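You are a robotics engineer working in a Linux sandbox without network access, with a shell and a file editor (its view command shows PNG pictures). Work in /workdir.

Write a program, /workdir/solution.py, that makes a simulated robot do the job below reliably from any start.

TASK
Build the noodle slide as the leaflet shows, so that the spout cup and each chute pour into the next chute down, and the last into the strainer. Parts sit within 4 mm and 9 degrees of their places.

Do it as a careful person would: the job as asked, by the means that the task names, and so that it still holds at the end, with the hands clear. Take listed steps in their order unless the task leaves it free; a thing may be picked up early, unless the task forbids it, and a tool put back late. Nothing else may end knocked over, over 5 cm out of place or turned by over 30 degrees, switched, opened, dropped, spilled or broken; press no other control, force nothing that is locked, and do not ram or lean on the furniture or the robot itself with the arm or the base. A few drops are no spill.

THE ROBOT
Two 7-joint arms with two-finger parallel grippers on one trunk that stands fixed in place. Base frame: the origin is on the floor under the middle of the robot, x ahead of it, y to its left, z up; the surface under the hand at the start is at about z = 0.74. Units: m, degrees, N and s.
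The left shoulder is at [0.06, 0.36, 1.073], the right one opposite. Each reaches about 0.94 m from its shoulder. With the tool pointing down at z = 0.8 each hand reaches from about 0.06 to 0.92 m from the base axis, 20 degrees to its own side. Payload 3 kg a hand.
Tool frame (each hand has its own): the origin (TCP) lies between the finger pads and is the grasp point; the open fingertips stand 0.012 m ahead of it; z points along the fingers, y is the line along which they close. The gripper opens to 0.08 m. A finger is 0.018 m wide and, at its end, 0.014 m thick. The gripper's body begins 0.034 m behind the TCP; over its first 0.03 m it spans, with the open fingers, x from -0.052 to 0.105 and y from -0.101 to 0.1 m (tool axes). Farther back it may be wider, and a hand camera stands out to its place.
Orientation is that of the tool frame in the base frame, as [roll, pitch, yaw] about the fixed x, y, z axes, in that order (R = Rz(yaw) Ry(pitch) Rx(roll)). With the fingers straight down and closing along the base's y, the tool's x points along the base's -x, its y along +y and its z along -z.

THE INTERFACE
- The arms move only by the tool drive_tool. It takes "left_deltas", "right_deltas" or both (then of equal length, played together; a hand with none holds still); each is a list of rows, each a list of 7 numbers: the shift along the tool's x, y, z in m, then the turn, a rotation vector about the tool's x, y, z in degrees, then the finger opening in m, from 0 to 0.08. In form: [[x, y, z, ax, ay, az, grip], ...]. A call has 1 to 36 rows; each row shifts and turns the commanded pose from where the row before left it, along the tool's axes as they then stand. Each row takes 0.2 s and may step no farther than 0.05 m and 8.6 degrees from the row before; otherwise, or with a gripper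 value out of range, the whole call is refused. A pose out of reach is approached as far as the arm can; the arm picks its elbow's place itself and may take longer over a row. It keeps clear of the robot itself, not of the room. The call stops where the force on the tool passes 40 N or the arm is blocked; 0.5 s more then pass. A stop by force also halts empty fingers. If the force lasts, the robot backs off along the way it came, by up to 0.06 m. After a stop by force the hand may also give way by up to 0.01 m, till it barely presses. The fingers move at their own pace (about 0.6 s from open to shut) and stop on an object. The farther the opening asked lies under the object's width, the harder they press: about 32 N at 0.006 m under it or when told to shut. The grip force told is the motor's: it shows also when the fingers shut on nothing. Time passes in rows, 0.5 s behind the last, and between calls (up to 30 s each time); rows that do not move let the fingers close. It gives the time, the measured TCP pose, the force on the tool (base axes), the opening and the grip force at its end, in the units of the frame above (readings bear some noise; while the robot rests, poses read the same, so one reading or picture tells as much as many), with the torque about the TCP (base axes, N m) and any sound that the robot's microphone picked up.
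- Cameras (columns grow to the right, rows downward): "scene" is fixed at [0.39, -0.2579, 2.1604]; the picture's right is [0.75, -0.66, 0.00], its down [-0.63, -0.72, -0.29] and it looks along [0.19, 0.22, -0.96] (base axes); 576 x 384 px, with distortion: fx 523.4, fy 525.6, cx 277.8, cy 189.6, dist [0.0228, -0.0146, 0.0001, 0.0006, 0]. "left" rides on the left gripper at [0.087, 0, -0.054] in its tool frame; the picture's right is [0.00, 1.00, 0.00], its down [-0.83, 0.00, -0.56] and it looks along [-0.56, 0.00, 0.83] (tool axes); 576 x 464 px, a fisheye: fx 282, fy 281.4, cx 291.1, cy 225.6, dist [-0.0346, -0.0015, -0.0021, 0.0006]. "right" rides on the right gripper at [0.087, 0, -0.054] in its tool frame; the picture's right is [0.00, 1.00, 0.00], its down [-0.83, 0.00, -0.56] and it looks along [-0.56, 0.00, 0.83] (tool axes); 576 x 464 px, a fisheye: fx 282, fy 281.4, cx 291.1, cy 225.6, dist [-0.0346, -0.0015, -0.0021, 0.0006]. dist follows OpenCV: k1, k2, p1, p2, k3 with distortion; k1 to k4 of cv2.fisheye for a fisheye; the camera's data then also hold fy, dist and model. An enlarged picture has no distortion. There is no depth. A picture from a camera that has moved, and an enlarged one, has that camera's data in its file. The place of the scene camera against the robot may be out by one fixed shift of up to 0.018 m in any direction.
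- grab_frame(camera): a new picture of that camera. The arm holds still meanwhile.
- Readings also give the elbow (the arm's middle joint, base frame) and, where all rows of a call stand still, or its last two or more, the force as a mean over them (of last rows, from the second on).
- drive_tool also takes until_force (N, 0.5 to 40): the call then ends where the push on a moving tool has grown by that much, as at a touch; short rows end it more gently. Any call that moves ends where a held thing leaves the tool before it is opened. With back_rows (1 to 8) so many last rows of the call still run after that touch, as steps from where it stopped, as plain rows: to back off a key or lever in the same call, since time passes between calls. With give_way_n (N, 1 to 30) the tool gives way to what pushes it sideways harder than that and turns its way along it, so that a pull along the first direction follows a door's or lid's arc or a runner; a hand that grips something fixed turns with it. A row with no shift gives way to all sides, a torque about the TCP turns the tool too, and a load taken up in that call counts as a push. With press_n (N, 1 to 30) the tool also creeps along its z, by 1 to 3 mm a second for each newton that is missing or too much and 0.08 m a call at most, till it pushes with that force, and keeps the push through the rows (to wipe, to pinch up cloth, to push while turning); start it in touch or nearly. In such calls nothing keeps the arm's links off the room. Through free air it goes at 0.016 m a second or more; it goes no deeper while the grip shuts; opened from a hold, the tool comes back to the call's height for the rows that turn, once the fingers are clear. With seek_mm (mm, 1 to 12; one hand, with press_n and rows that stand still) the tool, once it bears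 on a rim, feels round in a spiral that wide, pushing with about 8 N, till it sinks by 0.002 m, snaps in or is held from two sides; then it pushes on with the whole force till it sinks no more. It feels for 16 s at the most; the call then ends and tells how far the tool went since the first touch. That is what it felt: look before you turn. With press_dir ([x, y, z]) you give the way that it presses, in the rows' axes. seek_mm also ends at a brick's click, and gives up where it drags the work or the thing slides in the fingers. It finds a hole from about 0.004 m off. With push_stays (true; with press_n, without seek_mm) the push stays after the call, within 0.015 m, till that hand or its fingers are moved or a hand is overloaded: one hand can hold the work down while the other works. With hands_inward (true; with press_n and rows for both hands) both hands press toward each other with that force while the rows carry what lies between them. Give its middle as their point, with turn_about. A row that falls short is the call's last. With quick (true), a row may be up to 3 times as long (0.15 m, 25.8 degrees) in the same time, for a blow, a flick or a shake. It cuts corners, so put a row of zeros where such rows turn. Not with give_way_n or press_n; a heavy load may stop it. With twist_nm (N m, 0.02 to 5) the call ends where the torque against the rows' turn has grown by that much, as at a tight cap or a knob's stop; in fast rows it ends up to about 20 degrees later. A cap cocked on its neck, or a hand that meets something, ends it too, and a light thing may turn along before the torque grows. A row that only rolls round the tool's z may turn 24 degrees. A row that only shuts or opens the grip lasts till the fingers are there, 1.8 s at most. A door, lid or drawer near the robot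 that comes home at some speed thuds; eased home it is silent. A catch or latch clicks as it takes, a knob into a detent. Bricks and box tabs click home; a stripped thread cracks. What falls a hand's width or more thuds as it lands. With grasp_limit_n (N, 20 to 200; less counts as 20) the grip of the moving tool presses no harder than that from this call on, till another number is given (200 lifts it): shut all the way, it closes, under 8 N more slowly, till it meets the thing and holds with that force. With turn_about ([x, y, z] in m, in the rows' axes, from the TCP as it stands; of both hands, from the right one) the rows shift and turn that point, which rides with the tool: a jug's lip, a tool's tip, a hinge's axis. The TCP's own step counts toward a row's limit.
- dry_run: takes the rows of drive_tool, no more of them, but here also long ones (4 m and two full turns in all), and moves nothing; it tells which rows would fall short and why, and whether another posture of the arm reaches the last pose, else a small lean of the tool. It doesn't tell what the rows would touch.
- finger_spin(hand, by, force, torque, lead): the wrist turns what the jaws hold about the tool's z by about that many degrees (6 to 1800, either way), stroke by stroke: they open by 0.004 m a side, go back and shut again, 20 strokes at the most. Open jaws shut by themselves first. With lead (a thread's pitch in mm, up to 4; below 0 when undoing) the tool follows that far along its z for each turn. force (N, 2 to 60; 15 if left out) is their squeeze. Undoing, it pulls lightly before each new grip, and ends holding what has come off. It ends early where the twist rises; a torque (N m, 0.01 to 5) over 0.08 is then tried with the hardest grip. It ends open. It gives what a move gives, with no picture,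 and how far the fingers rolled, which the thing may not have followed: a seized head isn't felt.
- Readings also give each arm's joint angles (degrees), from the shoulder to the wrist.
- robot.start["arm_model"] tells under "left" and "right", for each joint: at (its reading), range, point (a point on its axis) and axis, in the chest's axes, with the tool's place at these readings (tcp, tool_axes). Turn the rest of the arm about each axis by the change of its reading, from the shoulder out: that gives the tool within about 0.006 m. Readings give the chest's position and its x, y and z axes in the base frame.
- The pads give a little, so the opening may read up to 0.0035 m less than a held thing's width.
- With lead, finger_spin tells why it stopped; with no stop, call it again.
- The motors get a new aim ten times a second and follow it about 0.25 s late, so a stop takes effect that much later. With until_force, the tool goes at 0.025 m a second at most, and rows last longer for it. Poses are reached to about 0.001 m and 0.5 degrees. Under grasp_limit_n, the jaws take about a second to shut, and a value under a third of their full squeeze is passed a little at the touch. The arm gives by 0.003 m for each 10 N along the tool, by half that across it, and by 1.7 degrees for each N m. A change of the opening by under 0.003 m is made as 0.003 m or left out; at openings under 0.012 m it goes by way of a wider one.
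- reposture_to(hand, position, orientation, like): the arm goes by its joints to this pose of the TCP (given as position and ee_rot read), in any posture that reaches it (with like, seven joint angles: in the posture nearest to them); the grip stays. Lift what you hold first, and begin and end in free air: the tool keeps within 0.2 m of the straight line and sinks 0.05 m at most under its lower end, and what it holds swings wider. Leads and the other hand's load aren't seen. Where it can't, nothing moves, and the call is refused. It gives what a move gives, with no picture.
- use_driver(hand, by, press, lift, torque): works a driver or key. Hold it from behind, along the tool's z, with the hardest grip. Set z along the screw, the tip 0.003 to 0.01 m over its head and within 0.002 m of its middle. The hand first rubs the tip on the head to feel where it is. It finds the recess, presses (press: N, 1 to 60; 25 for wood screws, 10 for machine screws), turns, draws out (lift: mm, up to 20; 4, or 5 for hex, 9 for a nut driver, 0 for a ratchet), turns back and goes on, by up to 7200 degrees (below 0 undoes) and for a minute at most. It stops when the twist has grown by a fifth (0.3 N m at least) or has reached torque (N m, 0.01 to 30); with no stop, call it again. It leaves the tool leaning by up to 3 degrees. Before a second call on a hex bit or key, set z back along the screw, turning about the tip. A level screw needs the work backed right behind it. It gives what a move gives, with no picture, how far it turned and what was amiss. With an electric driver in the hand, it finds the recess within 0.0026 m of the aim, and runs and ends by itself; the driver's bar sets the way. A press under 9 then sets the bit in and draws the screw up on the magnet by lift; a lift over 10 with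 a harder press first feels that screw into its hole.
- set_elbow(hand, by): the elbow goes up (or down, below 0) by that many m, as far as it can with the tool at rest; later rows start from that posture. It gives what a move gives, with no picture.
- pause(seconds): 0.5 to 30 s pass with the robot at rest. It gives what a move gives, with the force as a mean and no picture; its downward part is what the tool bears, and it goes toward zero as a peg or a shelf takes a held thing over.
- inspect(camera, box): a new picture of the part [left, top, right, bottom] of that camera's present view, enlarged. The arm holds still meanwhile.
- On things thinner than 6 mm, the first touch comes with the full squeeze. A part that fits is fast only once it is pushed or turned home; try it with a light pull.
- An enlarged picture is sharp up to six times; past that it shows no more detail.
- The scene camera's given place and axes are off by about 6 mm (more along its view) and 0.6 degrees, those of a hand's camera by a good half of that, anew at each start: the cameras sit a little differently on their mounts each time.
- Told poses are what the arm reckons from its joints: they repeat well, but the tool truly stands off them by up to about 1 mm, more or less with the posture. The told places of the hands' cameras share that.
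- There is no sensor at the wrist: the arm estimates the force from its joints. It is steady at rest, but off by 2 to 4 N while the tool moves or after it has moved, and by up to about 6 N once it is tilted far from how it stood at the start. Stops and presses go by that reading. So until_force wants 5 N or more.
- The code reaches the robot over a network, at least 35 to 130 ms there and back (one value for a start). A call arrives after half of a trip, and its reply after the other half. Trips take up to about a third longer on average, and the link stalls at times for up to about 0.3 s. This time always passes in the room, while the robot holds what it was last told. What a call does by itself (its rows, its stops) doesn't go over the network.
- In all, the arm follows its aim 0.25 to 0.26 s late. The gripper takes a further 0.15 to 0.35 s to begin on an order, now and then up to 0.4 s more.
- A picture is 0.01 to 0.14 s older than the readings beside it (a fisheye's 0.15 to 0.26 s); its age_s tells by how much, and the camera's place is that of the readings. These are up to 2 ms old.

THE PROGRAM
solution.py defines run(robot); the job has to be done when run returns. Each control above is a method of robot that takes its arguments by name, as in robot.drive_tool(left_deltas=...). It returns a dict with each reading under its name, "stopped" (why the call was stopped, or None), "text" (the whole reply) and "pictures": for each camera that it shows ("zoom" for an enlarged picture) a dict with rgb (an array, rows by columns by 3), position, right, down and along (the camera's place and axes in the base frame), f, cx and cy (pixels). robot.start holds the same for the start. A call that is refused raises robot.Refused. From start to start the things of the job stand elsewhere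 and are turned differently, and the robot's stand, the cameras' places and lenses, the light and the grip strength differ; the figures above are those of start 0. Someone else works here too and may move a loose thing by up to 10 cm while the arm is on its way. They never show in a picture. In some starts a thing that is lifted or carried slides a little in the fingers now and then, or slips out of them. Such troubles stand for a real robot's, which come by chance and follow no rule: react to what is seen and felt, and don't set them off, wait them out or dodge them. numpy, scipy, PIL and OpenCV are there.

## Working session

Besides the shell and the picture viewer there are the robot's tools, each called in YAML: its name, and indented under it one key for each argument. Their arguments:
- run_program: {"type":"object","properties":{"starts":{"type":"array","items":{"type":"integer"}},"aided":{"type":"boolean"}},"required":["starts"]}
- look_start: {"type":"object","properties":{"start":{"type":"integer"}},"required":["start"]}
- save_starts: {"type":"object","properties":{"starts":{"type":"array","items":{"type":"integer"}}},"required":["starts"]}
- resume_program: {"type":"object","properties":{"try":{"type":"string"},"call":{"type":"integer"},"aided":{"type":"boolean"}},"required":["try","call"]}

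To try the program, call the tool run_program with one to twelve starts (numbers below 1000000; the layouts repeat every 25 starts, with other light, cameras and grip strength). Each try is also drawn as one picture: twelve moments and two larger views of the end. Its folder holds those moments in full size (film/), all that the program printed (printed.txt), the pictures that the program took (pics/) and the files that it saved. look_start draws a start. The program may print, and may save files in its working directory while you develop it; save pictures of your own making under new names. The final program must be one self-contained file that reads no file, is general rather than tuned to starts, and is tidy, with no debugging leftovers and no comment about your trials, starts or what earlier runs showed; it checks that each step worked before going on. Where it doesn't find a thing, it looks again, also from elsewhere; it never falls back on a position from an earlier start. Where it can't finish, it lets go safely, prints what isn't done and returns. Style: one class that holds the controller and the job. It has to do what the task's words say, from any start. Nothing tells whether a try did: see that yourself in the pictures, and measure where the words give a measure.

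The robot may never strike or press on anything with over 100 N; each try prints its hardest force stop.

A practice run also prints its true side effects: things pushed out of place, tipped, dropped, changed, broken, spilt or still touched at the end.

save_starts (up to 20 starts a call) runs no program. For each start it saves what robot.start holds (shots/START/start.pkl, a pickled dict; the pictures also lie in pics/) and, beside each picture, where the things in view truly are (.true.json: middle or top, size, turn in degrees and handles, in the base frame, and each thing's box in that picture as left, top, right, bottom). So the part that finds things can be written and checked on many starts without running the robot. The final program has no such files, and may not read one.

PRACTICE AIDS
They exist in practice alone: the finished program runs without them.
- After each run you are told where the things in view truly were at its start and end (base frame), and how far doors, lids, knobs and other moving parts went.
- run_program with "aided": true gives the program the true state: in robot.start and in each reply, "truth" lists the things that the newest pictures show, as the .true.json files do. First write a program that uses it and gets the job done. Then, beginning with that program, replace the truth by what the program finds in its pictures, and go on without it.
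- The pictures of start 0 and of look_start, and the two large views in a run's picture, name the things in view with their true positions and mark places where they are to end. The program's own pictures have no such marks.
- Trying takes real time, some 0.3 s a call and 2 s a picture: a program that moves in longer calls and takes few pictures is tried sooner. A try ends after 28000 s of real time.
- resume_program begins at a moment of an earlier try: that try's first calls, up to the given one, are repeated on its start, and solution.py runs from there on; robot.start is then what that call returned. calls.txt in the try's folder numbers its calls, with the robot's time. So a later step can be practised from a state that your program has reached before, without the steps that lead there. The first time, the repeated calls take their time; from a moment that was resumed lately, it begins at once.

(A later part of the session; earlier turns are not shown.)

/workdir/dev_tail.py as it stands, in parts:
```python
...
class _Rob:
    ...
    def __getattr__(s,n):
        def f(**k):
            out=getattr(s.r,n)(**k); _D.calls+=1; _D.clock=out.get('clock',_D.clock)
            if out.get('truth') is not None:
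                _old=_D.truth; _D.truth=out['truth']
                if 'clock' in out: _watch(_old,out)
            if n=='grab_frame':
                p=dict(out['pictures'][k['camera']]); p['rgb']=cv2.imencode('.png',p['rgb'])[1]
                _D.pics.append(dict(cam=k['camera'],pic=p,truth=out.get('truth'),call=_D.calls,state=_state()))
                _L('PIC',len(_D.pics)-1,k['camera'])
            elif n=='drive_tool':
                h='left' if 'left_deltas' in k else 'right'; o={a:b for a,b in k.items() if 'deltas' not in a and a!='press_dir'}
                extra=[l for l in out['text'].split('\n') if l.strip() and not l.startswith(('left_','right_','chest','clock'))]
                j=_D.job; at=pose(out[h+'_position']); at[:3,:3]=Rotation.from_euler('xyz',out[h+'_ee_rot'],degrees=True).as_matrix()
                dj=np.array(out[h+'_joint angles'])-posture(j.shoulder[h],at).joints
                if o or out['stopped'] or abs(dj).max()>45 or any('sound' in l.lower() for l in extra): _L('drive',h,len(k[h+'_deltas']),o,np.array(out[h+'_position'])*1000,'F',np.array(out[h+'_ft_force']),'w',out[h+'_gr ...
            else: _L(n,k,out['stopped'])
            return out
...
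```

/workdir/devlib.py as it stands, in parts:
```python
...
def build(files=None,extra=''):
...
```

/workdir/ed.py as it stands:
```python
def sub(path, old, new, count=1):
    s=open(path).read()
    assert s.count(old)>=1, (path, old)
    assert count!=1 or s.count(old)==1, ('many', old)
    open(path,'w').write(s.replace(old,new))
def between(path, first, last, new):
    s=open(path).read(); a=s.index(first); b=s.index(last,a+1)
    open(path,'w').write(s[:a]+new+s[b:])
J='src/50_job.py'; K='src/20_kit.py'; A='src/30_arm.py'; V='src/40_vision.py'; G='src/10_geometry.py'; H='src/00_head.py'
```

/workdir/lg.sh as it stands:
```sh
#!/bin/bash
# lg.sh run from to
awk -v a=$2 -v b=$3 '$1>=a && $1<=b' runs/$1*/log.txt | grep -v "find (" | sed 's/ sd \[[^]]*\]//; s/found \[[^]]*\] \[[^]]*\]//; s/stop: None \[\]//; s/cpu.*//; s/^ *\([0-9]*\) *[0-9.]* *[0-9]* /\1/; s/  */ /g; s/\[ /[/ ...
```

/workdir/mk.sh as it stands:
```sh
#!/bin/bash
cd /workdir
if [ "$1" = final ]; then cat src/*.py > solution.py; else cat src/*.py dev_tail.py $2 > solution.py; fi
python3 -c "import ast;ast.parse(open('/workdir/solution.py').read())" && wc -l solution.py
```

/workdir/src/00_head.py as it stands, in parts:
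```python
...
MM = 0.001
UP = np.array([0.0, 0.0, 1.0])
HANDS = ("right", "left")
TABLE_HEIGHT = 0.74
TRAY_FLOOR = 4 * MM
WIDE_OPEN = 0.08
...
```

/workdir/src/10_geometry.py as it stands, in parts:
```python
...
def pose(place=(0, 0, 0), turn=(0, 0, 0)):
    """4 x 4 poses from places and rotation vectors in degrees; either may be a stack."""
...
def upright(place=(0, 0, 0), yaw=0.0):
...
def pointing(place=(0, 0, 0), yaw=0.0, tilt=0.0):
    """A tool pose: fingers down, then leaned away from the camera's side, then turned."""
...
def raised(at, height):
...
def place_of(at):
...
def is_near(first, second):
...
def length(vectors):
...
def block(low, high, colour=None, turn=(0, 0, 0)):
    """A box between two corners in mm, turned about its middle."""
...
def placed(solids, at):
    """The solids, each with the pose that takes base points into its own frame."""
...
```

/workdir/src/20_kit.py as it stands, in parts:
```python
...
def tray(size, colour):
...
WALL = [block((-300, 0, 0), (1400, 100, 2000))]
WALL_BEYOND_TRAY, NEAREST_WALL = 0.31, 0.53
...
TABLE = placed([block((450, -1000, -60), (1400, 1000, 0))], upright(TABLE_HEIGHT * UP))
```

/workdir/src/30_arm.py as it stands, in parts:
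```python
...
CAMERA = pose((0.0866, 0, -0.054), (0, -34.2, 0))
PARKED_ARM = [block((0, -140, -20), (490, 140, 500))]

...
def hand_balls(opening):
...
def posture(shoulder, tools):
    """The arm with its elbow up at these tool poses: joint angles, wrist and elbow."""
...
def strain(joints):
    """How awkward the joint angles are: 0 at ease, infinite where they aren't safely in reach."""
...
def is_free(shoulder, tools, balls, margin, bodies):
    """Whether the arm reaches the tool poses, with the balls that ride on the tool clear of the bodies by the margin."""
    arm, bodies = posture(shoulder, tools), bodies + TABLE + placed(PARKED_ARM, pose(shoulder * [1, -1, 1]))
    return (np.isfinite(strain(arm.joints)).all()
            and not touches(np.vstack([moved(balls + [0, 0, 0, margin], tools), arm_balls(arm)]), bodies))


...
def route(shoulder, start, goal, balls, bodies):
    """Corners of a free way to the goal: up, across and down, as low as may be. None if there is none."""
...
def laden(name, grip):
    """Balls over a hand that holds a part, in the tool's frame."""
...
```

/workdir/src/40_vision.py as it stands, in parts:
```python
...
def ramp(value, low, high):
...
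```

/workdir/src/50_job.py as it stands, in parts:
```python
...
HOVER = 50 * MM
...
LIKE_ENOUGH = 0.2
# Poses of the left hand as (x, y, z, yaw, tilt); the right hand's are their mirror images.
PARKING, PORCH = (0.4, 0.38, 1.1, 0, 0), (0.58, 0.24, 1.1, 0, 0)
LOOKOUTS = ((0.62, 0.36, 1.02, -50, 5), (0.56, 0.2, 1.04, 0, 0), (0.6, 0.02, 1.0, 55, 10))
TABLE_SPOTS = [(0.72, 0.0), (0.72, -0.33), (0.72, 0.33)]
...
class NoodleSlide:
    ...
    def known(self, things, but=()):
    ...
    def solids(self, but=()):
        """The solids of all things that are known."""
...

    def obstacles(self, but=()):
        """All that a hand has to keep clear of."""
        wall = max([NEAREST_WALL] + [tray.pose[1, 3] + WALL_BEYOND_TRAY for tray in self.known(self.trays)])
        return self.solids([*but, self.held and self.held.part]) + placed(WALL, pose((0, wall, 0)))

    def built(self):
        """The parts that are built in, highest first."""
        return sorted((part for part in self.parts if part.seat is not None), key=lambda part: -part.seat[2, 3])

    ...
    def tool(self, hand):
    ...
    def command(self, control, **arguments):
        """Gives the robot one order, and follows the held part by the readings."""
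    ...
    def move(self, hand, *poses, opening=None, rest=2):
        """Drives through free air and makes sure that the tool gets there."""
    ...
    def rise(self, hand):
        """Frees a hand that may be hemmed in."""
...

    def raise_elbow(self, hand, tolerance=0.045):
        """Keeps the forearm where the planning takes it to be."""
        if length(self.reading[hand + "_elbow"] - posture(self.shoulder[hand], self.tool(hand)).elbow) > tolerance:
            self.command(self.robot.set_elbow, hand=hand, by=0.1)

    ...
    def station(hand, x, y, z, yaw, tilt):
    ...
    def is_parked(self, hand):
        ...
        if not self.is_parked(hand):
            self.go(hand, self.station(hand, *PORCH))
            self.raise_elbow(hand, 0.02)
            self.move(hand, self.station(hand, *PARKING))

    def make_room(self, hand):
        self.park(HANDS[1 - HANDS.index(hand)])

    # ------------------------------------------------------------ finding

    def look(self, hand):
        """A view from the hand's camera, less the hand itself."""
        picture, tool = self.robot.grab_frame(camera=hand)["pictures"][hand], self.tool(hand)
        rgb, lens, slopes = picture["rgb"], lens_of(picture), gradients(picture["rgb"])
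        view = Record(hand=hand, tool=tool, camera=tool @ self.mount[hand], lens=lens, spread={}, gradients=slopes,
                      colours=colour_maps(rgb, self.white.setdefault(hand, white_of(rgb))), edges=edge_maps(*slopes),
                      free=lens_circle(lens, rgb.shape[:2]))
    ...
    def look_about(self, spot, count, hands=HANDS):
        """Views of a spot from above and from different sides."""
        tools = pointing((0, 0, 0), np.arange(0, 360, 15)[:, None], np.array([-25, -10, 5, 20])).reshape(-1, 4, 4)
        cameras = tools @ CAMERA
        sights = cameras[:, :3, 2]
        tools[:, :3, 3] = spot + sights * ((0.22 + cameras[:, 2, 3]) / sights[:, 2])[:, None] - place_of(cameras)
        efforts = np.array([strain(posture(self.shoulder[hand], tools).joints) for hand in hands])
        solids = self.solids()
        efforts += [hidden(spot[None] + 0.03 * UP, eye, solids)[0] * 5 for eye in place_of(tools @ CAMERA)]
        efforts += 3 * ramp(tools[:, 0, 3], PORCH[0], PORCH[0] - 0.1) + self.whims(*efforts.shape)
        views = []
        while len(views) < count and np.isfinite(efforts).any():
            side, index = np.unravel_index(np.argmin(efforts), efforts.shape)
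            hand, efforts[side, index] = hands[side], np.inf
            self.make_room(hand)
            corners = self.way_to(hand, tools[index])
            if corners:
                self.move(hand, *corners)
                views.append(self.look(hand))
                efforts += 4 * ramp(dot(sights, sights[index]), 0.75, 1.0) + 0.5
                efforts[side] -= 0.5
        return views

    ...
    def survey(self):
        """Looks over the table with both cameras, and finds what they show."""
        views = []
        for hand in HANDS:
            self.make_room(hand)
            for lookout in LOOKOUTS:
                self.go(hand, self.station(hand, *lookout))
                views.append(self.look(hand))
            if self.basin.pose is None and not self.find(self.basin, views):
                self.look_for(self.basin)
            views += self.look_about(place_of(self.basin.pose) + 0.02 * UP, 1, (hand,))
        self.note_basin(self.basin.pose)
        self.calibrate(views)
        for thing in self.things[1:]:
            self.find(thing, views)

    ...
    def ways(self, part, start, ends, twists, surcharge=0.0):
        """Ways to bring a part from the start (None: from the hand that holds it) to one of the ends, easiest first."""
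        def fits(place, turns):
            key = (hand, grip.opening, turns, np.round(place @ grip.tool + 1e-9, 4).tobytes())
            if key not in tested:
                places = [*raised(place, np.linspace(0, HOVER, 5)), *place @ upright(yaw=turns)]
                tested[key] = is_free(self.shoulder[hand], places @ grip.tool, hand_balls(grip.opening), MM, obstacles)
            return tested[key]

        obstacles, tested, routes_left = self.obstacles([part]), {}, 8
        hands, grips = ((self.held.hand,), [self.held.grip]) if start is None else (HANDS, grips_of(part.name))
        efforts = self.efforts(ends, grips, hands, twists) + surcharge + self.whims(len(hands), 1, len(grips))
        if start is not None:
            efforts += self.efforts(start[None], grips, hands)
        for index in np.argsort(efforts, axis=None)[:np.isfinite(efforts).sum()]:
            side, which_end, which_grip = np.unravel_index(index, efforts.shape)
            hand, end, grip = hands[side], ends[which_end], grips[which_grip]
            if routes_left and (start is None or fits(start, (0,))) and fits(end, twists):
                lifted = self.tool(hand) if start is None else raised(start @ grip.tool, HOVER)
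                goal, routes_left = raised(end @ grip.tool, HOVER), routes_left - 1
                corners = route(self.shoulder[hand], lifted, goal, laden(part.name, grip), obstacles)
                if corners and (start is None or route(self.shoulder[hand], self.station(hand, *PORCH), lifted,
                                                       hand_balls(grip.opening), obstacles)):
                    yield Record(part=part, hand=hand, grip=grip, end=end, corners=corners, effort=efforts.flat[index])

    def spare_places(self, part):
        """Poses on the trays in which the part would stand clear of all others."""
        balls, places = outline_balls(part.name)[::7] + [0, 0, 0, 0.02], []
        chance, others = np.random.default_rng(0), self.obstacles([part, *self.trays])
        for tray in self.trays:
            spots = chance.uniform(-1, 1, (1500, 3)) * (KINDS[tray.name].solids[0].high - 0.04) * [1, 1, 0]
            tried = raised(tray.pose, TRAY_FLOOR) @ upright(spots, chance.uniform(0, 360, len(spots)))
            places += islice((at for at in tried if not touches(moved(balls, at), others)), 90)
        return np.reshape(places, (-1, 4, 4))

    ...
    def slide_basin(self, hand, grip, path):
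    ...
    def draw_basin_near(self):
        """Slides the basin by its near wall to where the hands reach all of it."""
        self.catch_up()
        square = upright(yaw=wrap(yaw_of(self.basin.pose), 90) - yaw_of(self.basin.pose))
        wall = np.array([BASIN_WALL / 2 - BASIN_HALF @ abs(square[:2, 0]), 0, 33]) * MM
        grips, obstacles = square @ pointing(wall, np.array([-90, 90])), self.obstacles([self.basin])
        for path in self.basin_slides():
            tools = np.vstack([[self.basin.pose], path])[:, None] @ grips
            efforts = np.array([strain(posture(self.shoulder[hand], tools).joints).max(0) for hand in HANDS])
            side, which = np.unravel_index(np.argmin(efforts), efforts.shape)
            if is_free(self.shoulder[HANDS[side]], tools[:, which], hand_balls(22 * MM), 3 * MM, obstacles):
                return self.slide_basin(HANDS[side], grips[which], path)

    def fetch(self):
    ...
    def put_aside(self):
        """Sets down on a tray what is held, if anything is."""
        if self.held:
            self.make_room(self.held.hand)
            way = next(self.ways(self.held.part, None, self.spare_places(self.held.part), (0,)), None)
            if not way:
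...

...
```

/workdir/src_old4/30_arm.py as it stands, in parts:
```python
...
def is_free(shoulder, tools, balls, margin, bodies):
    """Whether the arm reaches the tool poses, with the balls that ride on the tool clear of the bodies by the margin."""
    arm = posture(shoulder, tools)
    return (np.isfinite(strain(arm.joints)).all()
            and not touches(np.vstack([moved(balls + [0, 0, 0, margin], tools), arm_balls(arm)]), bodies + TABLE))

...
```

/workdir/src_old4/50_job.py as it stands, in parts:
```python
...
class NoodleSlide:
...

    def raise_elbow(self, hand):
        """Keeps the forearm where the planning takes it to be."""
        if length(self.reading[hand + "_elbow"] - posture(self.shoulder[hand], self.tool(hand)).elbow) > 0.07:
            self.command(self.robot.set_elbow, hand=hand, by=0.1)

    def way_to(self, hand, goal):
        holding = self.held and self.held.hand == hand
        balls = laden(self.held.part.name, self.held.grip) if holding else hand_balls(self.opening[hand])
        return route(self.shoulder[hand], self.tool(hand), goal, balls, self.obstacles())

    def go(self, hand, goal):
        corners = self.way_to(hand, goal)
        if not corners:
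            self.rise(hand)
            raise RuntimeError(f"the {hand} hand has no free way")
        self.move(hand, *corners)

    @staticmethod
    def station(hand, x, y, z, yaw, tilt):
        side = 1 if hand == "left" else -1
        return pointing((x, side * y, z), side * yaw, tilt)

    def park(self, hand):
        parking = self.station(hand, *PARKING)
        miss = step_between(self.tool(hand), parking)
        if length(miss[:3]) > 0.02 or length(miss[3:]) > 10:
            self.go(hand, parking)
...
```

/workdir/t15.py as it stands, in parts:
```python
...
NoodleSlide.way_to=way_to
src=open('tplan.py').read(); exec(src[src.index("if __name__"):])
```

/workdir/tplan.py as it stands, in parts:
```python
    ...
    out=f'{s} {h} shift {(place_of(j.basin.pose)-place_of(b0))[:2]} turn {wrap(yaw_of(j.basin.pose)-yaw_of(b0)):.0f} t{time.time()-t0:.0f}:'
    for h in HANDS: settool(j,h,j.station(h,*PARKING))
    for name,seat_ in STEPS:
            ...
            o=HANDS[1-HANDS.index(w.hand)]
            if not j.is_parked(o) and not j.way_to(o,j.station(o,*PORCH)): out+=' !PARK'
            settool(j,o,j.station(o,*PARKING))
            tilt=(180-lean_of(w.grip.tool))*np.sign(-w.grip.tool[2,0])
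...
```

```bash
cd /workdir && python3 - <<'E'
from ed import *
sub(J,'''# Poses of the left hand as (x, y, z, yaw, tilt); the right hand's are their mirror images.
PARKING, PORCH = (0.4, 0.38, 1.1, 0, 0), (0.58, 0.24, 1.1, 0, 0)
''','''# A hand waits far enough out that its elbow stays ahead of its shoulder, and can't swing out against the wall.
PARKING, BEYOND_TRAY = (0.68, 0.37, 1.12), 0.15
# Poses of the left hand as (x, y, z, yaw, tilt); the right hand's are their mirror images.
''')
between(J,'    def obstacles(','    def built(','''    def obstacles(self, hand, but=()):
        """All that a hand has to keep clear of."""
        wall = max([NEAREST_WALL] + [tray.pose[1, 3] + WALL_BEYOND_TRAY for tray in self.known(self.trays)])
        return (self.solids([*but, self.held and self.held.part]) + TABLE + placed(WALL, pose((0, wall, 0)))
                + placed(PARKED_ARM, pose(place_of(self.parking(OTHER[hand])))))

    def parking(self, hand):
        x, y, z = PARKING
        y = max([y] + [SIDE[hand] * tray.pose[1, 3] + BEYOND_TRAY for tray in self.known(self.trays)])
        return pointing((x, SIDE[hand] * y, z))

''')
between(J,'    def raise_elbow(','    # ------------------------------------------------------------ finding','''    def raise_elbow(self, hand):
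        """Keeps the forearm where the planning takes it to be."""
        if length(self.reading[hand + "_elbow"] - posture(self.shoulder[hand], self.tool(hand)).elbow) > 0.045:
            self.command(self.robot.set_elbow, hand=hand, by=0.1)

    def way_to(self, hand, goal):
        """Corners of a free way for the tool, if there is one; at need it leads by the parking place."""
        holding = self.held and self.held.hand == hand
        balls = laden(self.held.part.name, self.held.grip) if holding else hand_balls(self.opening[hand])
        way, parking = partial(route, self.shoulder[hand], balls=balls, bodies=self.obstacles(hand)), self.parking(hand)
        direct = way(self.tool(hand), goal)
        legs = [direct] if direct else [way(self.tool(hand), parking), way(parking, goal)]
        return all(legs) and sum(legs, [])

    def go(self, hand, goal):
        corners = self.way_to(hand, goal)
        if not corners:
            self.rise(hand)
            raise RuntimeError(f"the {hand} hand has no free way")
        self.move(hand, *corners)

    def park(self, hand):
        if not is_near(self.tool(hand), self.parking(hand)):
            self.go(hand, self.parking(hand))

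''')
s=open(J).read()
s=s.replace('self.make_room(hand)','self.park(OTHER[hand])').replace('self.make_room(self.held.hand)','self.park(OTHER[self.held.hand])')
open(J,'w').write(s)
sub(J,'''            for lookout in LOOKOUTS:
                self.go(hand, self.station(hand, *lookout))
''','''            for x, y, z, yaw, tilt in LOOKOUTS:
                self.go(hand, pointing((x, SIDE[hand] * y, z), SIDE[hand] * yaw, tilt))
''')
sub(J,'3 * ramp(tools[:, 0, 3], PORCH[0], PORCH[0] - 0.1)','4 * ramp(tools[:, 0, 3], 0.6, 0.5)')
between(J,'        def fits(place, turns):','        hands, grips = ','''        def fits(place, turns):
            key = (hand, grip.opening, turns, np.round(place @ grip.tool + 1e-9, 4).tobytes())
            if key not in tested:
                tools = [*raised(place, np.linspace(0, HOVER, 5)), *place @ upright(yaw=turns)] @ grip.tool
                tested[key] = is_free(self.shoulder[hand], tools, hand_balls(grip.opening), MM, obstacles[hand])
            return tested[key]

        obstacles, tested, routes_left = {hand: self.obstacles(hand, [part]) for hand in HANDS}, {}, 8
''')
sub(J,'''                corners = route(self.shoulder[hand], lifted, goal, laden(part.name, grip), obstacles)
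                if corners and (start is None or route(self.shoulder[hand], self.station(hand, *PORCH), lifted,
                                                       hand_balls(grip.opening), obstacles)):
''','''                way = partial(route, self.shoulder[hand], bodies=obstacles[hand])
                corners = way(lifted, goal, laden(part.name, grip))
                if corners and (start is None or way(self.parking(hand), lifted, hand_balls(grip.opening))):
''')
sub(J,'self.obstacles([part, *self.trays])','self.solids([part, *self.trays])')
sub(J,'''        grips, obstacles = square @ pointing(wall, np.array([-90, 90])), self.obstacles([self.basin])
''','''        grips = square @ pointing(wall, np.array([-90, 90]))
''')
sub(J,'''            if is_free(self.shoulder[HANDS[side]], tools[:, which], hand_balls(22 * MM), 3 * MM, obstacles):
                return self.slide_basin(HANDS[side], grips[which], path)
''','''            hand, obstacles = HANDS[side], self.obstacles(HANDS[side], [self.basin])
            if is_free(self.shoulder[hand], tools[:, which], hand_balls(22 * MM), 3 * MM, obstacles):
                return self.slide_basin(hand, grips[which], path)
''')
sub(H,'''HANDS = ("right", "left")
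''','''HANDS = ("right", "left")
OTHER, SIDE = {"right": "left", "left": "right"}, {"right": -1, "left": 1}
''')
sub(A,'PARKED_ARM = [block((0, -140, -20), (490, 140, 500))]','PARKED_ARM = [block((-700, -125, -25), (125, 125, 500))]')
sub(A,'''    arm, bodies = posture(shoulder, tools), bodies + TABLE + placed(PARKED_ARM, pose(shoulder * [1, -1, 1]))
''','''    arm = posture(shoulder, tools)
''')
s=open('tplan.py').read()
s=s.replace("j.station(h,*PARKING)","j.parking(h)").replace("j.station(o,*PARKING)","j.parking(o)").replace("not j.is_parked(o) and not j.way_to(o,j.station(o,*PORCH))","not j.way_to(o,j.parking(o))")
open('tplan.py','w').write(s)
sub('dev_tail.py',"if o or out['stopped'] or abs(dj).max()>45 or","if o or out['stopped'] or abs(dj).max()>45 or (h=='left' and j.things[2].pose is not None and out['left_elbow'][1]>j.things[2].pose[1,3]+0.19) or")
sub('dev_tail.py',"('DJ',dj,out[h+'_joint angles']) if abs(dj).max()>45 else '')","('DJ',dj,out[h+'_joint angles']) if abs(dj).max()>45 else '',('ELBOW',out['left_elbow']) if h=='left' and j.things[2].pose is not None and out['left_elbow'][1]>j.things[2].pose[1,3]+0.19 else '')")
E
./mk.sh; python3 - <<'E'
from devlib import *
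exec(build())
np.set_printoptions(precision=1,suppress=True)
for p in ((0.68,0.37,1.12),(0.68,0.57,1.12),(0.72,0.37,1.12),(0.62,0.36,1.02),(0.56,0.2,1.04),(0.6,0.02,1.0)):
    a=posture(np.array([0.06,0.36,1.073]),pointing(p)); print(p,a.joints,a.elbow*100,strain(a.joints))
E
(python3 tplan.py 0 1 2 3 4 5 6 7 8 9 10 11 12 > r1.txt & python3 tplan.py 13 14 15 16 17 18 19 20 21 22 23 24 > r2.txt; wait; cat r1.txt r2.txt | cut -c1-170)
```

```text
1698 solution.py
(0.68, 0.37, 1.12) [-0.9 11.   0.  97.   0.  72.  -0.9] [ 20.1  36.2 136.7] 0.0
(0.68, 0.57, 1.12) [-18.7  17.7   0.   87.7   0.   74.7 -18.7] [ 22.5  41.6 134.9] 0.0
(0.72, 0.37, 1.12) [-0.9 18.8  0.  86.1  0.  75.1 -0.9] [ 24.   36.3 134.6] 0.0
(0.62, 0.36, 1.02) [ -0.    5.1   0.  120.   -0.   54.9   0. ] [ 17.  36. 138.] 0.0
(0.56, 0.2, 1.04) [ 17.7  -1.9   0.  125.7  -0.   56.3  17.7] [ 12.8  33.8 139.2] 0.0
(0.6, 0.02, 1.0) [ 32.2  19.3   0.  103.3  -0.   57.4  32.2] [ 21.4  26.3 134.4] 0.0
0 right shift [-0.14  0.  ] turn 0 t1: t6
1 right shift [-0.13  0.  ] turn 0 t1: t6
2 right shift [-0.14  0.  ] turn 0 t0: t5
3 right shift [-0.09  0.04] turn 30 t1: t6
4 left shift [-0.1  0. ] turn 0 t0: t5
5 left shift [-0.09  0.  ] turn 0 t0: chute:l-30/4.9@-15 t8
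6 left shift [-0.09 -0.04] turn -90 t3: pump:r-50/10.5 spout cup:r-50/4.6 t12
7 right shift [-0.11  0.  ] turn 0 t0: spout cup*:r-30/5.5 t7
8 left shift [-0.13  0.  ] turn 0 t0: t5
9 right shift [-0.11  0.  ] turn 0 t0: t5
10 left shift [-0.08  0.04] turn 0 t1: pump*:r-40/12.5 tallest p*:l0/5.2 t11
11 left shift [-0.1  0. ] turn 0 t0: pump:r-40/5.4 chute*:l-10/5.5 spout cup*:r-50/8.2 t13
12 right shift [-0.12 -0.04] turn 0 t1: spout cup*:r0/5.0 t11
13 left shift [-0.12  0.  ] turn 0 t1: chute:r0/3.0@45 chute:l0/3.3@-30 t7
14 right shift [-0.15  0.  ] turn 0 t0: chute:l10/3.2@-15 t6
15 left shift [-0.11 -0.06] turn 0 t2: chute:l0/3.0@45 chute:l0/4.1@-30 t7
16 left shift [-0.12 -0.02] turn 0 t2: t6
17 right shift [-0.13 -0.02] turn 0 t1: chute:l0/5.8N@-45 t12
18 left shift [-0.09 -0.04] turn -60 t2: spout cup:r-50/6.4 t10
19 left shift [-0.09  0.02] turn 0 t1: t11
20 left shift [-0.1  0. ] turn 0 t0: spout cup:r30/3.4 t5
21 right shift [-0.12 -0.02] turn 0 t0: chute:l0/3.0N@15 spout cup*:r-30/7.6 t9
22 left shift [-0.13  0.  ] turn 0 t0: chute:r-10/3.0@-45 t5
23 left shift [-0.09  0.02] turn 0 t2: t12
24 right shift [-0.15  0.  ] turn 0 t0: t6
```

```bash
cd /workdir && grep -n "planned anew\|didn't sink\|doesn't sit" runs/024_start110/log.txt | cut -c1-100 | head; ./lg.sh 024_start110 205 238 200 | grep -v "PIC\|press_n" | head -50
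```

```text
239: 197  403.1   603   lower RAISES RuntimeError('the way down has to be planned anew')
240: 197  403.1   603  deliver RAISES RuntimeError('the way down has to be planned anew')
244: 199  411.9   627   lower RAISES RuntimeError('the way down has to be planned anew')
245: 199  411.9   627  deliver RAISES RuntimeError('the way down has to be planned anew')
254: 207  426.2   666   lower RAISES RuntimeError("the tallest pillar didn't sink into its place")
255: 207  426.2   666  deliver RAISES RuntimeError("the tallest pillar didn't sink into its place")
266: 218  469.3   777  check_slide RAISES RuntimeError("the dish doesn't sit in its place")
207 lower RAISES ("the tallest pillar didn't sink into its place")
207 deliver RAISES ("the tallest pillar didn't sink into its place")
209 !!SLID tallest pillar [-3.2 1.4 2.7] tilt 32 z 0.875
218 fit3 basin like 0.23 share 0.32 step [0.7 -1.1 0.2 -0. -0. -0.] err [-0.9 1.3 0.2] yaw -0.2 lean 0.0/0
218 fit3 chute like 0.60 share 0.86 step [-0.7 -0.7 -0.2 -0.9 -0.3 -0.1] err [-0.1 0.9 -0.2] yaw -0.3 lean 1.0/0
218 fit3 chute like 0.43 share 0.97 step [-0.9 -0.8 0.3 0.2 0.2 1.] err [-0.2 1.6 0.3] yaw -0.2 lean 0.3/0
218 fit3 chute like 0.57 share 0.98 step [0.8 -1.3 0. -0.4 0.1 -0.1] err [-0.5 0.7 0.] yaw -0.4 lean 0.4/0
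218 fit3 dish like 0.23 share 1.00 step [1. -0.4 0. -0.1 -0.1 -0.] err [-0.8 0.1 0.] yaw 0.0 lean 0.2/0
218 fit3 dish like 0.05 share 1.00 step [-2.2 1. 2.3 0.6 16.6 -0.] err [1.1 -0.1 2.3] yaw 0.0 lean 16.6/0
218 check_slide RAISES ("the dish doesn't sit in its place")
224 fit2 dish like 0.43 share 0.46 step [0.5 0.4 0.1 -0.1 0.3 0.] err [0.7 0.9 0.1] yaw 0.0 lean 0.3/0
224 look_for dish 
230 fit3 basin like 0.24 share 0.36 step [-0.8 1.2 -0.7 -0. -0. 0.1] err [-0.1 0.1 -0.7] yaw -0.1 lean 0.0/0
230 fit3 chute like 0.63 share 1.00 step [-0.9 -0.3 -0.4 0.3 -0.2 -0.1] err [0.9 -0.4 -0.4] yaw -0.2 lean 0.3/0
230 fit3 chute like 0.49 share 0.95 step [-0.9 -0.3 -0.8 -0.2 0.1 1.] err [-0.1 0.1 -0.8] yaw -0.1 lean 0.2/0
230 fit3 chute like 0.58 share 0.98 step [0.4 -0.7 -0.5 -0.5 -0.3 0.1] err [-0.4 0. -0.5] yaw -0.1 lean 0.6/0
230 fit3 dish like 0.57 share 1.00 step [-0.5 -0. -1.2 0.3 0.1 0.] err [0.4 0.2 -1.2] yaw 0.0 lean 0.3/0
230 fit3 pump like 0.56 share 1.00 step [0.6 -0.3 -0.8 0.3 -0. 0.1] err [0.2 0.7 -0.8] yaw 9.9 lean 0.3/0
230 fit3 strainer like 0.49 share 0.92 step [0.7 1.1 -0.9 0. 0. -0.1] err [0.1 1. -0.9] yaw 0.0 lean 0.0/0
230 check_slide 
234 fit1 tallest pillar like 0.56 share 0.73 step [1.8 -0.7 0.2 -0.4 -0.4 0.2] err [-0.8 0.7 2.] yaw -0.1 lean 0.3/1
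236 drive right 1 {'uf': 6} [643.7 -427.9 930.9] F [-0.6 0.9 1.8] w 0.0114 stop: force [] 
236 lower twist 0 gap 1.6 err [-0.6 0.7 0.5] yaw -0.3 lean 0.2/0 
237 put_aside 
237 plan None 
237 plan_clearing RAISES ('there is no way to bring the dish to its seat')
237 fetch RAISES ('there is no way to bring the dish to its seat')
237 plan None 
237 plan_clearing RAISES ('there is no way to bring the dish to its seat')
237 fetch RAISES ('there is no way to bring the dish to its seat')
237 plan None 
237 plan_clearing RAISES ('there is no way to bring the dish to its seat')
237 fetch RAISES ('there is no way to bring the dish to its seat')
237 plan None 
237 plan_clearing RAISES ('there is no way to bring the dish to its seat')
237 fetch RAISES ('there is no way to bring the dish to its seat')
237 plan None 
237 plan_clearing RAISES ('there is no way to bring the dish to its seat')
237 fetch RAISES ('there is no way to bring the dish to its seat')
237 plan None 
237 plan_clearing RAISES ('there is no way to bring the dish to its seat')
237 fetch RAISES ('there is no way to bring the dish to its seat')
237 plan None 
237 plan_clearing RAISES ('there is no way to bring the dish to its seat')
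237 fetch RAISES ('there is no way to bring the dish to its seat')
237 plan None 
237 plan_clearing RAISES ('there is no way to bring the dish to its seat')
237 fetch RAISES ('there is no way to bring the dish to its seat')
237 plan None 
237 plan_clearing RAISES ('there is no way to bring the dish to its seat')
```

```bash
cd /workdir && ./lg.sh 024_start110 176 207 200 | grep -v "press_n" | head -48; grep -n "PIC" runs/024_start110/log.txt | awk '$2>=208 && $2<=219' | cut -c1-60
```

```text
176 drive left 1 {'uf': 6} [708.9 -157.6 930.6] F [-1. -0.9 2.6] w 0.045 stop: force [] 
176 lower twist 0 gap 0.4 err [-4. 0.4 0.1] yaw -0.1 lean 0.0/0 
177 !!MOVED bamboo chute [-4. 0. -1.] to [0.709, -0.158, 0.911] yaw 178.0 178.0 tilt 0 foot 0.885 [('right', [0.4001, -0.3793, 1.0989]), ('left', [0.708, -0.1582, 0.9805])]
178 PIC 43 left
178 fit1 chute like 0.30 share 1.00 step [-0.5 -0.9 0.1 -0.3 -0.1 0.1] err [0.4 0.2 0.1] yaw -0.1 lean 0.3/0
178 deliver ==== open 3 
178 plan tallest pillar left final=False effort 5.2 tilt 0 open 30/12 along 0 
180 PIC 44 left
180 exam tallest pillar like 0.54 share 1.00 step [0.3 0.3 -0.1 0.1 -0. 0.3] err [0.1 0.5 0.6] yaw 0.6 lean 0.1/0
181 drive left 4 {'uf': 7} [621. 328.4 928.8] F [-0.6 -0.8 1.7] w 0.03 
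183 fetch w 11.4 err [-0.8 0.3 0.8] yaw 0.8 lean 0.2/0 
183 plan tallest pillar left final=False effort 5.2 tilt 0 open 30/12 along 0 
185 PIC 45 left
185 fit1 tallest pillar like 0.33 share 0.70 step [0.4 -0.4 -0. -0.2 -0.1 -0.] err [-0.7 0.7 0.6] yaw 1.4 lean 0.4/0
187 drive left 1 {'uf': 6} [684.4 107.5 929.] F [0. 0.5 1.5] w 0.0114 stop: force [] 
187 lower twist 0 gap 1.5 err [0.4 0.3 -0.7] yaw 0.7 lean 0.1/0 
188 deliver ==== open 3 
188 plan tallest pillar right final=True effort 0.2 tilt 10 open 30/12 along 0 
192 PIC 46 right
192 exam tallest pillar like 0.65 share 1.00 step [0.3 0.5 -0. -0.1 0. -1.2] err [0.5 0.9 -0.7] yaw -0.5 lean 0.1/0
193 drive right 4 {'uf': 7} [685. 108.9 928.6] F [-0.4 0. 2.9] w 0.0303 
195 fetch w 11.4 err [0.6 0.3 -0.5] yaw -0.4 lean 0.2/0 
195 plan tallest pillar right final=True effort 0.1 tilt 10 open 30/12 along 0 
197 PIC 47 right
197 fit1 tallest pillar like 0.29 share 0.69 step [67.9 6.3 12.7 1.7 -22.1 -0.3] err [34.1 3.2 12.1] yaw -0.8 lean 22.3/1
197 fit1 basin like 0.24 share 0.10 step [0.6 -0.1 -0. -0. -0. -0.1] err [-0.8 0.3 -0.] yaw -0.2 lean 0.0/0
197 lower RAISES ('the way down has to be planned anew')
197 deliver RAISES ('the way down has to be planned anew')
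197 plan tallest pillar right final=False effort 5.7 tilt -12 open 30/12 along 3 
199 PIC 48 right
199 fit1 tallest pillar like 0.66 share 0.73 step [-65.7 -5.6 13.5 -1.6 21.6 -0.7] err [-0.7 2. 3.4] yaw -1.2 lean 21.7/22
199 lower RAISES ('the way down has to be planned anew')
199 deliver RAISES ('the way down has to be planned anew')
199 plan tallest pillar right final=True effort 1.7 tilt 10 open 30/12 along 0 
201 PIC 49 right
201 fit1 tallest pillar like 0.24 share 0.73 step [4.2 -0.2 0.1 -0. -1.3 0.1] err [4. 0.1 -0.2] yaw -0.9 lean 1.5/0
201 fit1 basin like 0.19 share 0.13 step [0.4 0.1 -0. 0. 0. -0.] err [-0.6 0.2 -0.] yaw -0.2 lean 0.0/0
203 drive right 1 {'uf': 6} [818. -162.6 951.9] F [0.1 1.8 1.3] w 0.0114 stop: force [] 
207 lower RAISES ("the tallest pillar didn't sink into its place")
207 deliver RAISES ("the tallest pillar didn't sink into its place")
257: 210  441.3   703   PIC 50 right
258: 214  456.8   743   PIC 51 left
259: 218  469.3   775   PIC 52 right
```

```bash
cd /workdir && python3 vw.py 024_start110 "47 49 50 51 52" 1 3 None && cp v/a.png v/b.png; python3 vw.py 024_start110 "47 49" 3 2 "(190,150,390,400)"; ./lg.sh 024_start110 170 176 200
```

```text
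170 drive left 4 {'uf': 7} [709.2 259.3 788.4] F [-0.1 -2.7 0.3] w 0.0642 
172 fetch w 45.0 err [3.2 0.3 -0.1] yaw 0.5 lean 0.2/0 
172 plan chute left final=True effort 0.2 tilt -30 open 64/46 along -0 
174 PIC 42 left
174 fit1 chute like 0.26 share 0.57 step [0.3 -0. 0.4 -0. -0.1 0.] err [-2.8 0.4 0.3] yaw -0.1 lean 0.3/0
174 fit1 basin like 0.28 share 0.13 step [-0.2 -0.9 0.1 0. 0. 0.1] err [-0. 1.1 0.1] yaw -0.1 lean 0.0/0
174 fit1 tall pillar like 0.04 share 0.00 step [0. 0. 0. 0. 0. -0.] err [-0.6 -0.5 -0.] yaw -0.2 lean 0.0/0
174 fit1 tall pillar like 0.04 share 0.00 step [0. 0. 0. 0. 0. -0.] err [-0.6 -0.5 -0.] yaw -0.2 lean 0.0/0
176 drive left 1 {'uf': 6} [708.9 -157.6 930.6] F [-1. -0.9 2.6] w 0.045 stop: force [] 
176 lower twist 0 gap 0.4 err [-4. 0.4 0.1] yaw -0.1 lean 0.0/0 
```

View /workdir/v/b.png

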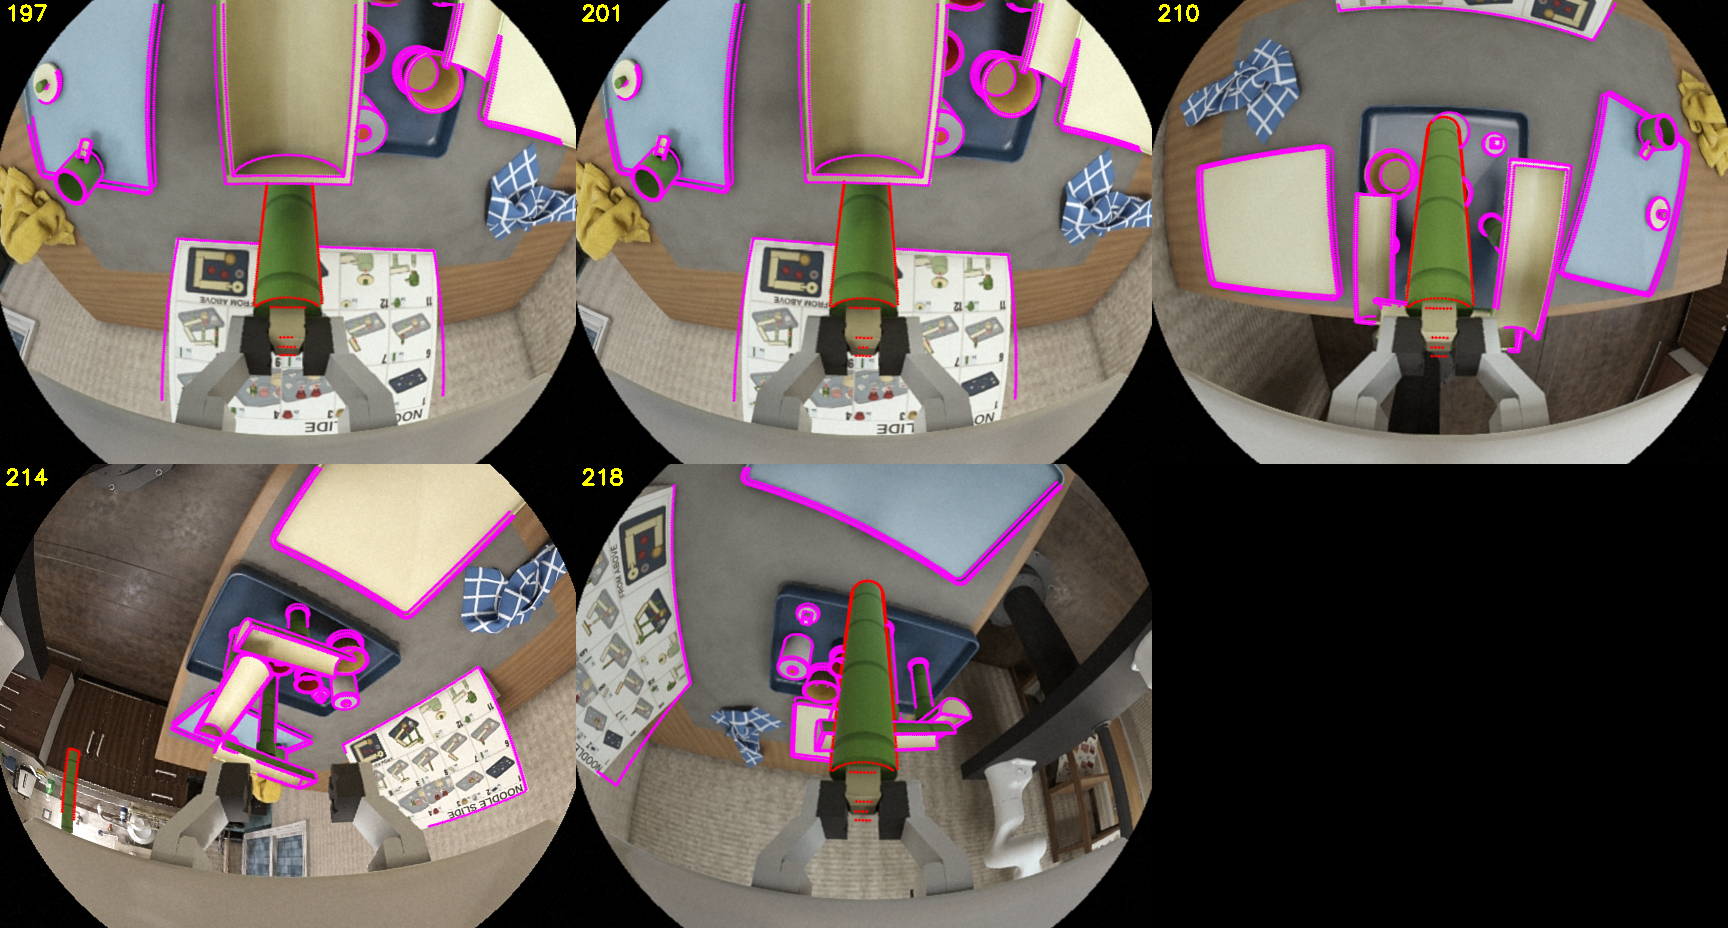

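View /workdir/v/a.png

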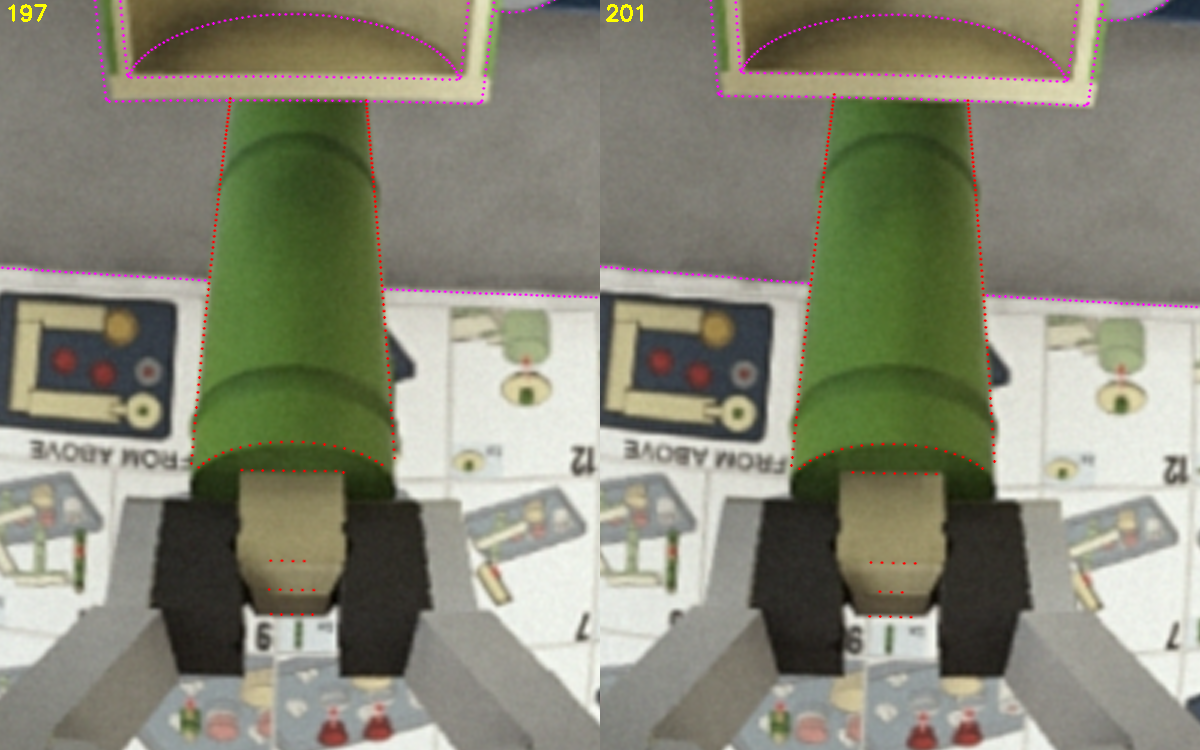

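```bash
cd /workdir && ./lg.sh 024_start110 166 170 200 | grep exam; n=$(grep -m1 "didn't sink" runs/024_start113/log.txt | awk '{print $1}'); ./lg.sh 024_start113 $((n-14)) $((n+16)) 200 | grep -v "press_n\|fit3"; echo; ./lg.sh 024_start105 38 52 200 | cut -c1-150
```

```text
169 exam chute like 0.29 share 0.98 step [3.9 -0.6 0.1 -0. 0. -0.2] err [3.8 -0.2 -0.5] yaw -0.6 lean 0.1/0
144 PIC 35 right
144 exam chute like 0.21 share 1.00 step [3.3 0.1 -0.2 -0. -0.1 0.4] err [3.5 -0.4 1.9] yaw 0.3 lean 0.2/0
145 drive right 4 {'uf': 7} [620.6 113.9 788.2] F [1.3 -1.7 1.1] w 0.0637 
147 fetch w 44.5 err [2.8 -1.8 2.6] yaw 0.3 lean 0.5/0 
147 plan chute right final=True effort 0.0 tilt 0 open 64/46 along -0 
149 PIC 36 right
149 fit1 chute like 0.18 share 0.56 step [0.8 -0.9 -0.4 -0. -0.2 -0.2] err [-4.3 1.3 2.] yaw -0.5 lean 0.4/0
149 fit1 basin like 0.38 share 0.25 step [-0.1 -0.8 -0.1 -0. -0. 0.1] err [-1. -1.1 -0.1] yaw -0.4 lean 0.0/0
149 fit1 short pillar like 0.04 share 0.00 step [0. 0. 0. 0. 0. 0.] err [0.4 -1.5 0.] yaw -1.5 lean 0.0/0
149 fit1 short pillar like 0.04 share 0.00 step [0. 0. 0. 0. 0. 0.] err [0.4 -1.5 0.] yaw -1.5 lean 0.0/0
151 drive right 1 {'uf': 6} [626.9 -192.1 895.4] F [0.5 0.3 0.8] w 0.0445 stop: force [] 
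155 lower RAISES ("the chute didn't sink into its place")
155 deliver RAISES ("the chute didn't sink into its place")
160 PIC 37 left
162 PIC 38 left
164 PIC 39 left
164 check_slide 
166 plan chute right final=True effort 0.5 tilt 0 open 64/46 along -1 
168 PIC 40 right
168 fit1 chute like 0.20 share 0.52 step [-5.1 -0.1 0.7 0.2 3.8 1.3] err [-1.6 0.9 3.1] yaw 0.8 lean 3.9/0
168 fit1 basin like 0.37 share 0.29 step [1.6 0.3 -0.3 0. -0. 0.1] err [-0.6 -1. -0.3] yaw -0.4 lean 0.0/0
168 fit1 short pillar like 0.04 share 0.00 step [-0. 0. 0. 0. 0. -0.] err [-0.2 0.4 0.] yaw -1.5 lean 0.0/0
168 fit1 short pillar like 0.04 share 0.00 step [-0. 0. 0. 0. 0. -0.] err [-0.2 0.4 0.] yaw -1.5 lean 0.0/0
170 drive right 1 {'uf': 6} [625.3 -191.5 881.2] F [1. -1. 2.1] w 0.0445 stop: force [] 
171 lower twist 0 gap 3.3 err [-2.6 0.7 2.7] yaw 1.6 lean 0.0/3 

38 PIC 12 right
38 exam pump like 0.45 share 1.00 step [0.2 0.2 -0.1 0. 0. 0.] err [-0.9 0.2 1.] yaw -34.3 lean 0.0/0
39 drive right 4 {'uf': 7} [773. -486.1 784.3] F [-1.6 0.1 1.2] w 0.0619 
41 fetch w 43.6 err [-0.2 0.3 0.9] yaw -34.2 lean 0.4/0 
41 plan pump right final=True effort 0.0 tilt -0 open 62/44 along -0 
43 set_elbow {'hand': 'right', 'by': 0.1} None
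44 PIC 13 right
44 fit1 pump like 0.35 share 0.69 step [-0.5 0.8 -0. 1.2 0.9 0.] err [-0.8 -0.5 0.8] yaw -34.3 lean 1.1/1
44 fit1 basin like 0.47 share 0.69 step [-1. -0.5 0.1 0.1 0. -0.] err [-0.6 -0.1 0.1] yaw -0.3 lean 0.1/0
46 drive right 1 {'uf': 6} [661.5 -4.5 804.3] F [-1.3 -0.2 1.6] w 0.0436 stop: force [] 
47 drive right 2 {'press_n': 7} [661.9 -4.1 803.7] F [-3.7 -1.1 4.3] w 0.0436 
48 drive right 2 {'press_n': 7} [662.2 -4. 803.2] F [-2.6 -2.4 5.] w 0.0436 
49 drive right 2 {'press_n': 7} [661.5 -4.2 799.7] F [-2.4 -1.3 0.1] w 0.0436 
50 drive right 4 {'press_n': 7} [661.8 -4. 799.4] F [-4.4 -3.6 6.3] w 0.0436 
51 !!MOVED noodle basin [2. 8. 0.] to [0.652, -0.104, 0.756] yaw -94.0 -93.0 tilt 0 foot 0.74 [('right', [0.6622, -0.0033, 0.8398]), ('left', [0.3993,
51 lower RAISES ("the pump didn't sink into its place")
51 deliver RAISES ("the pump didn't sink into its place")
```

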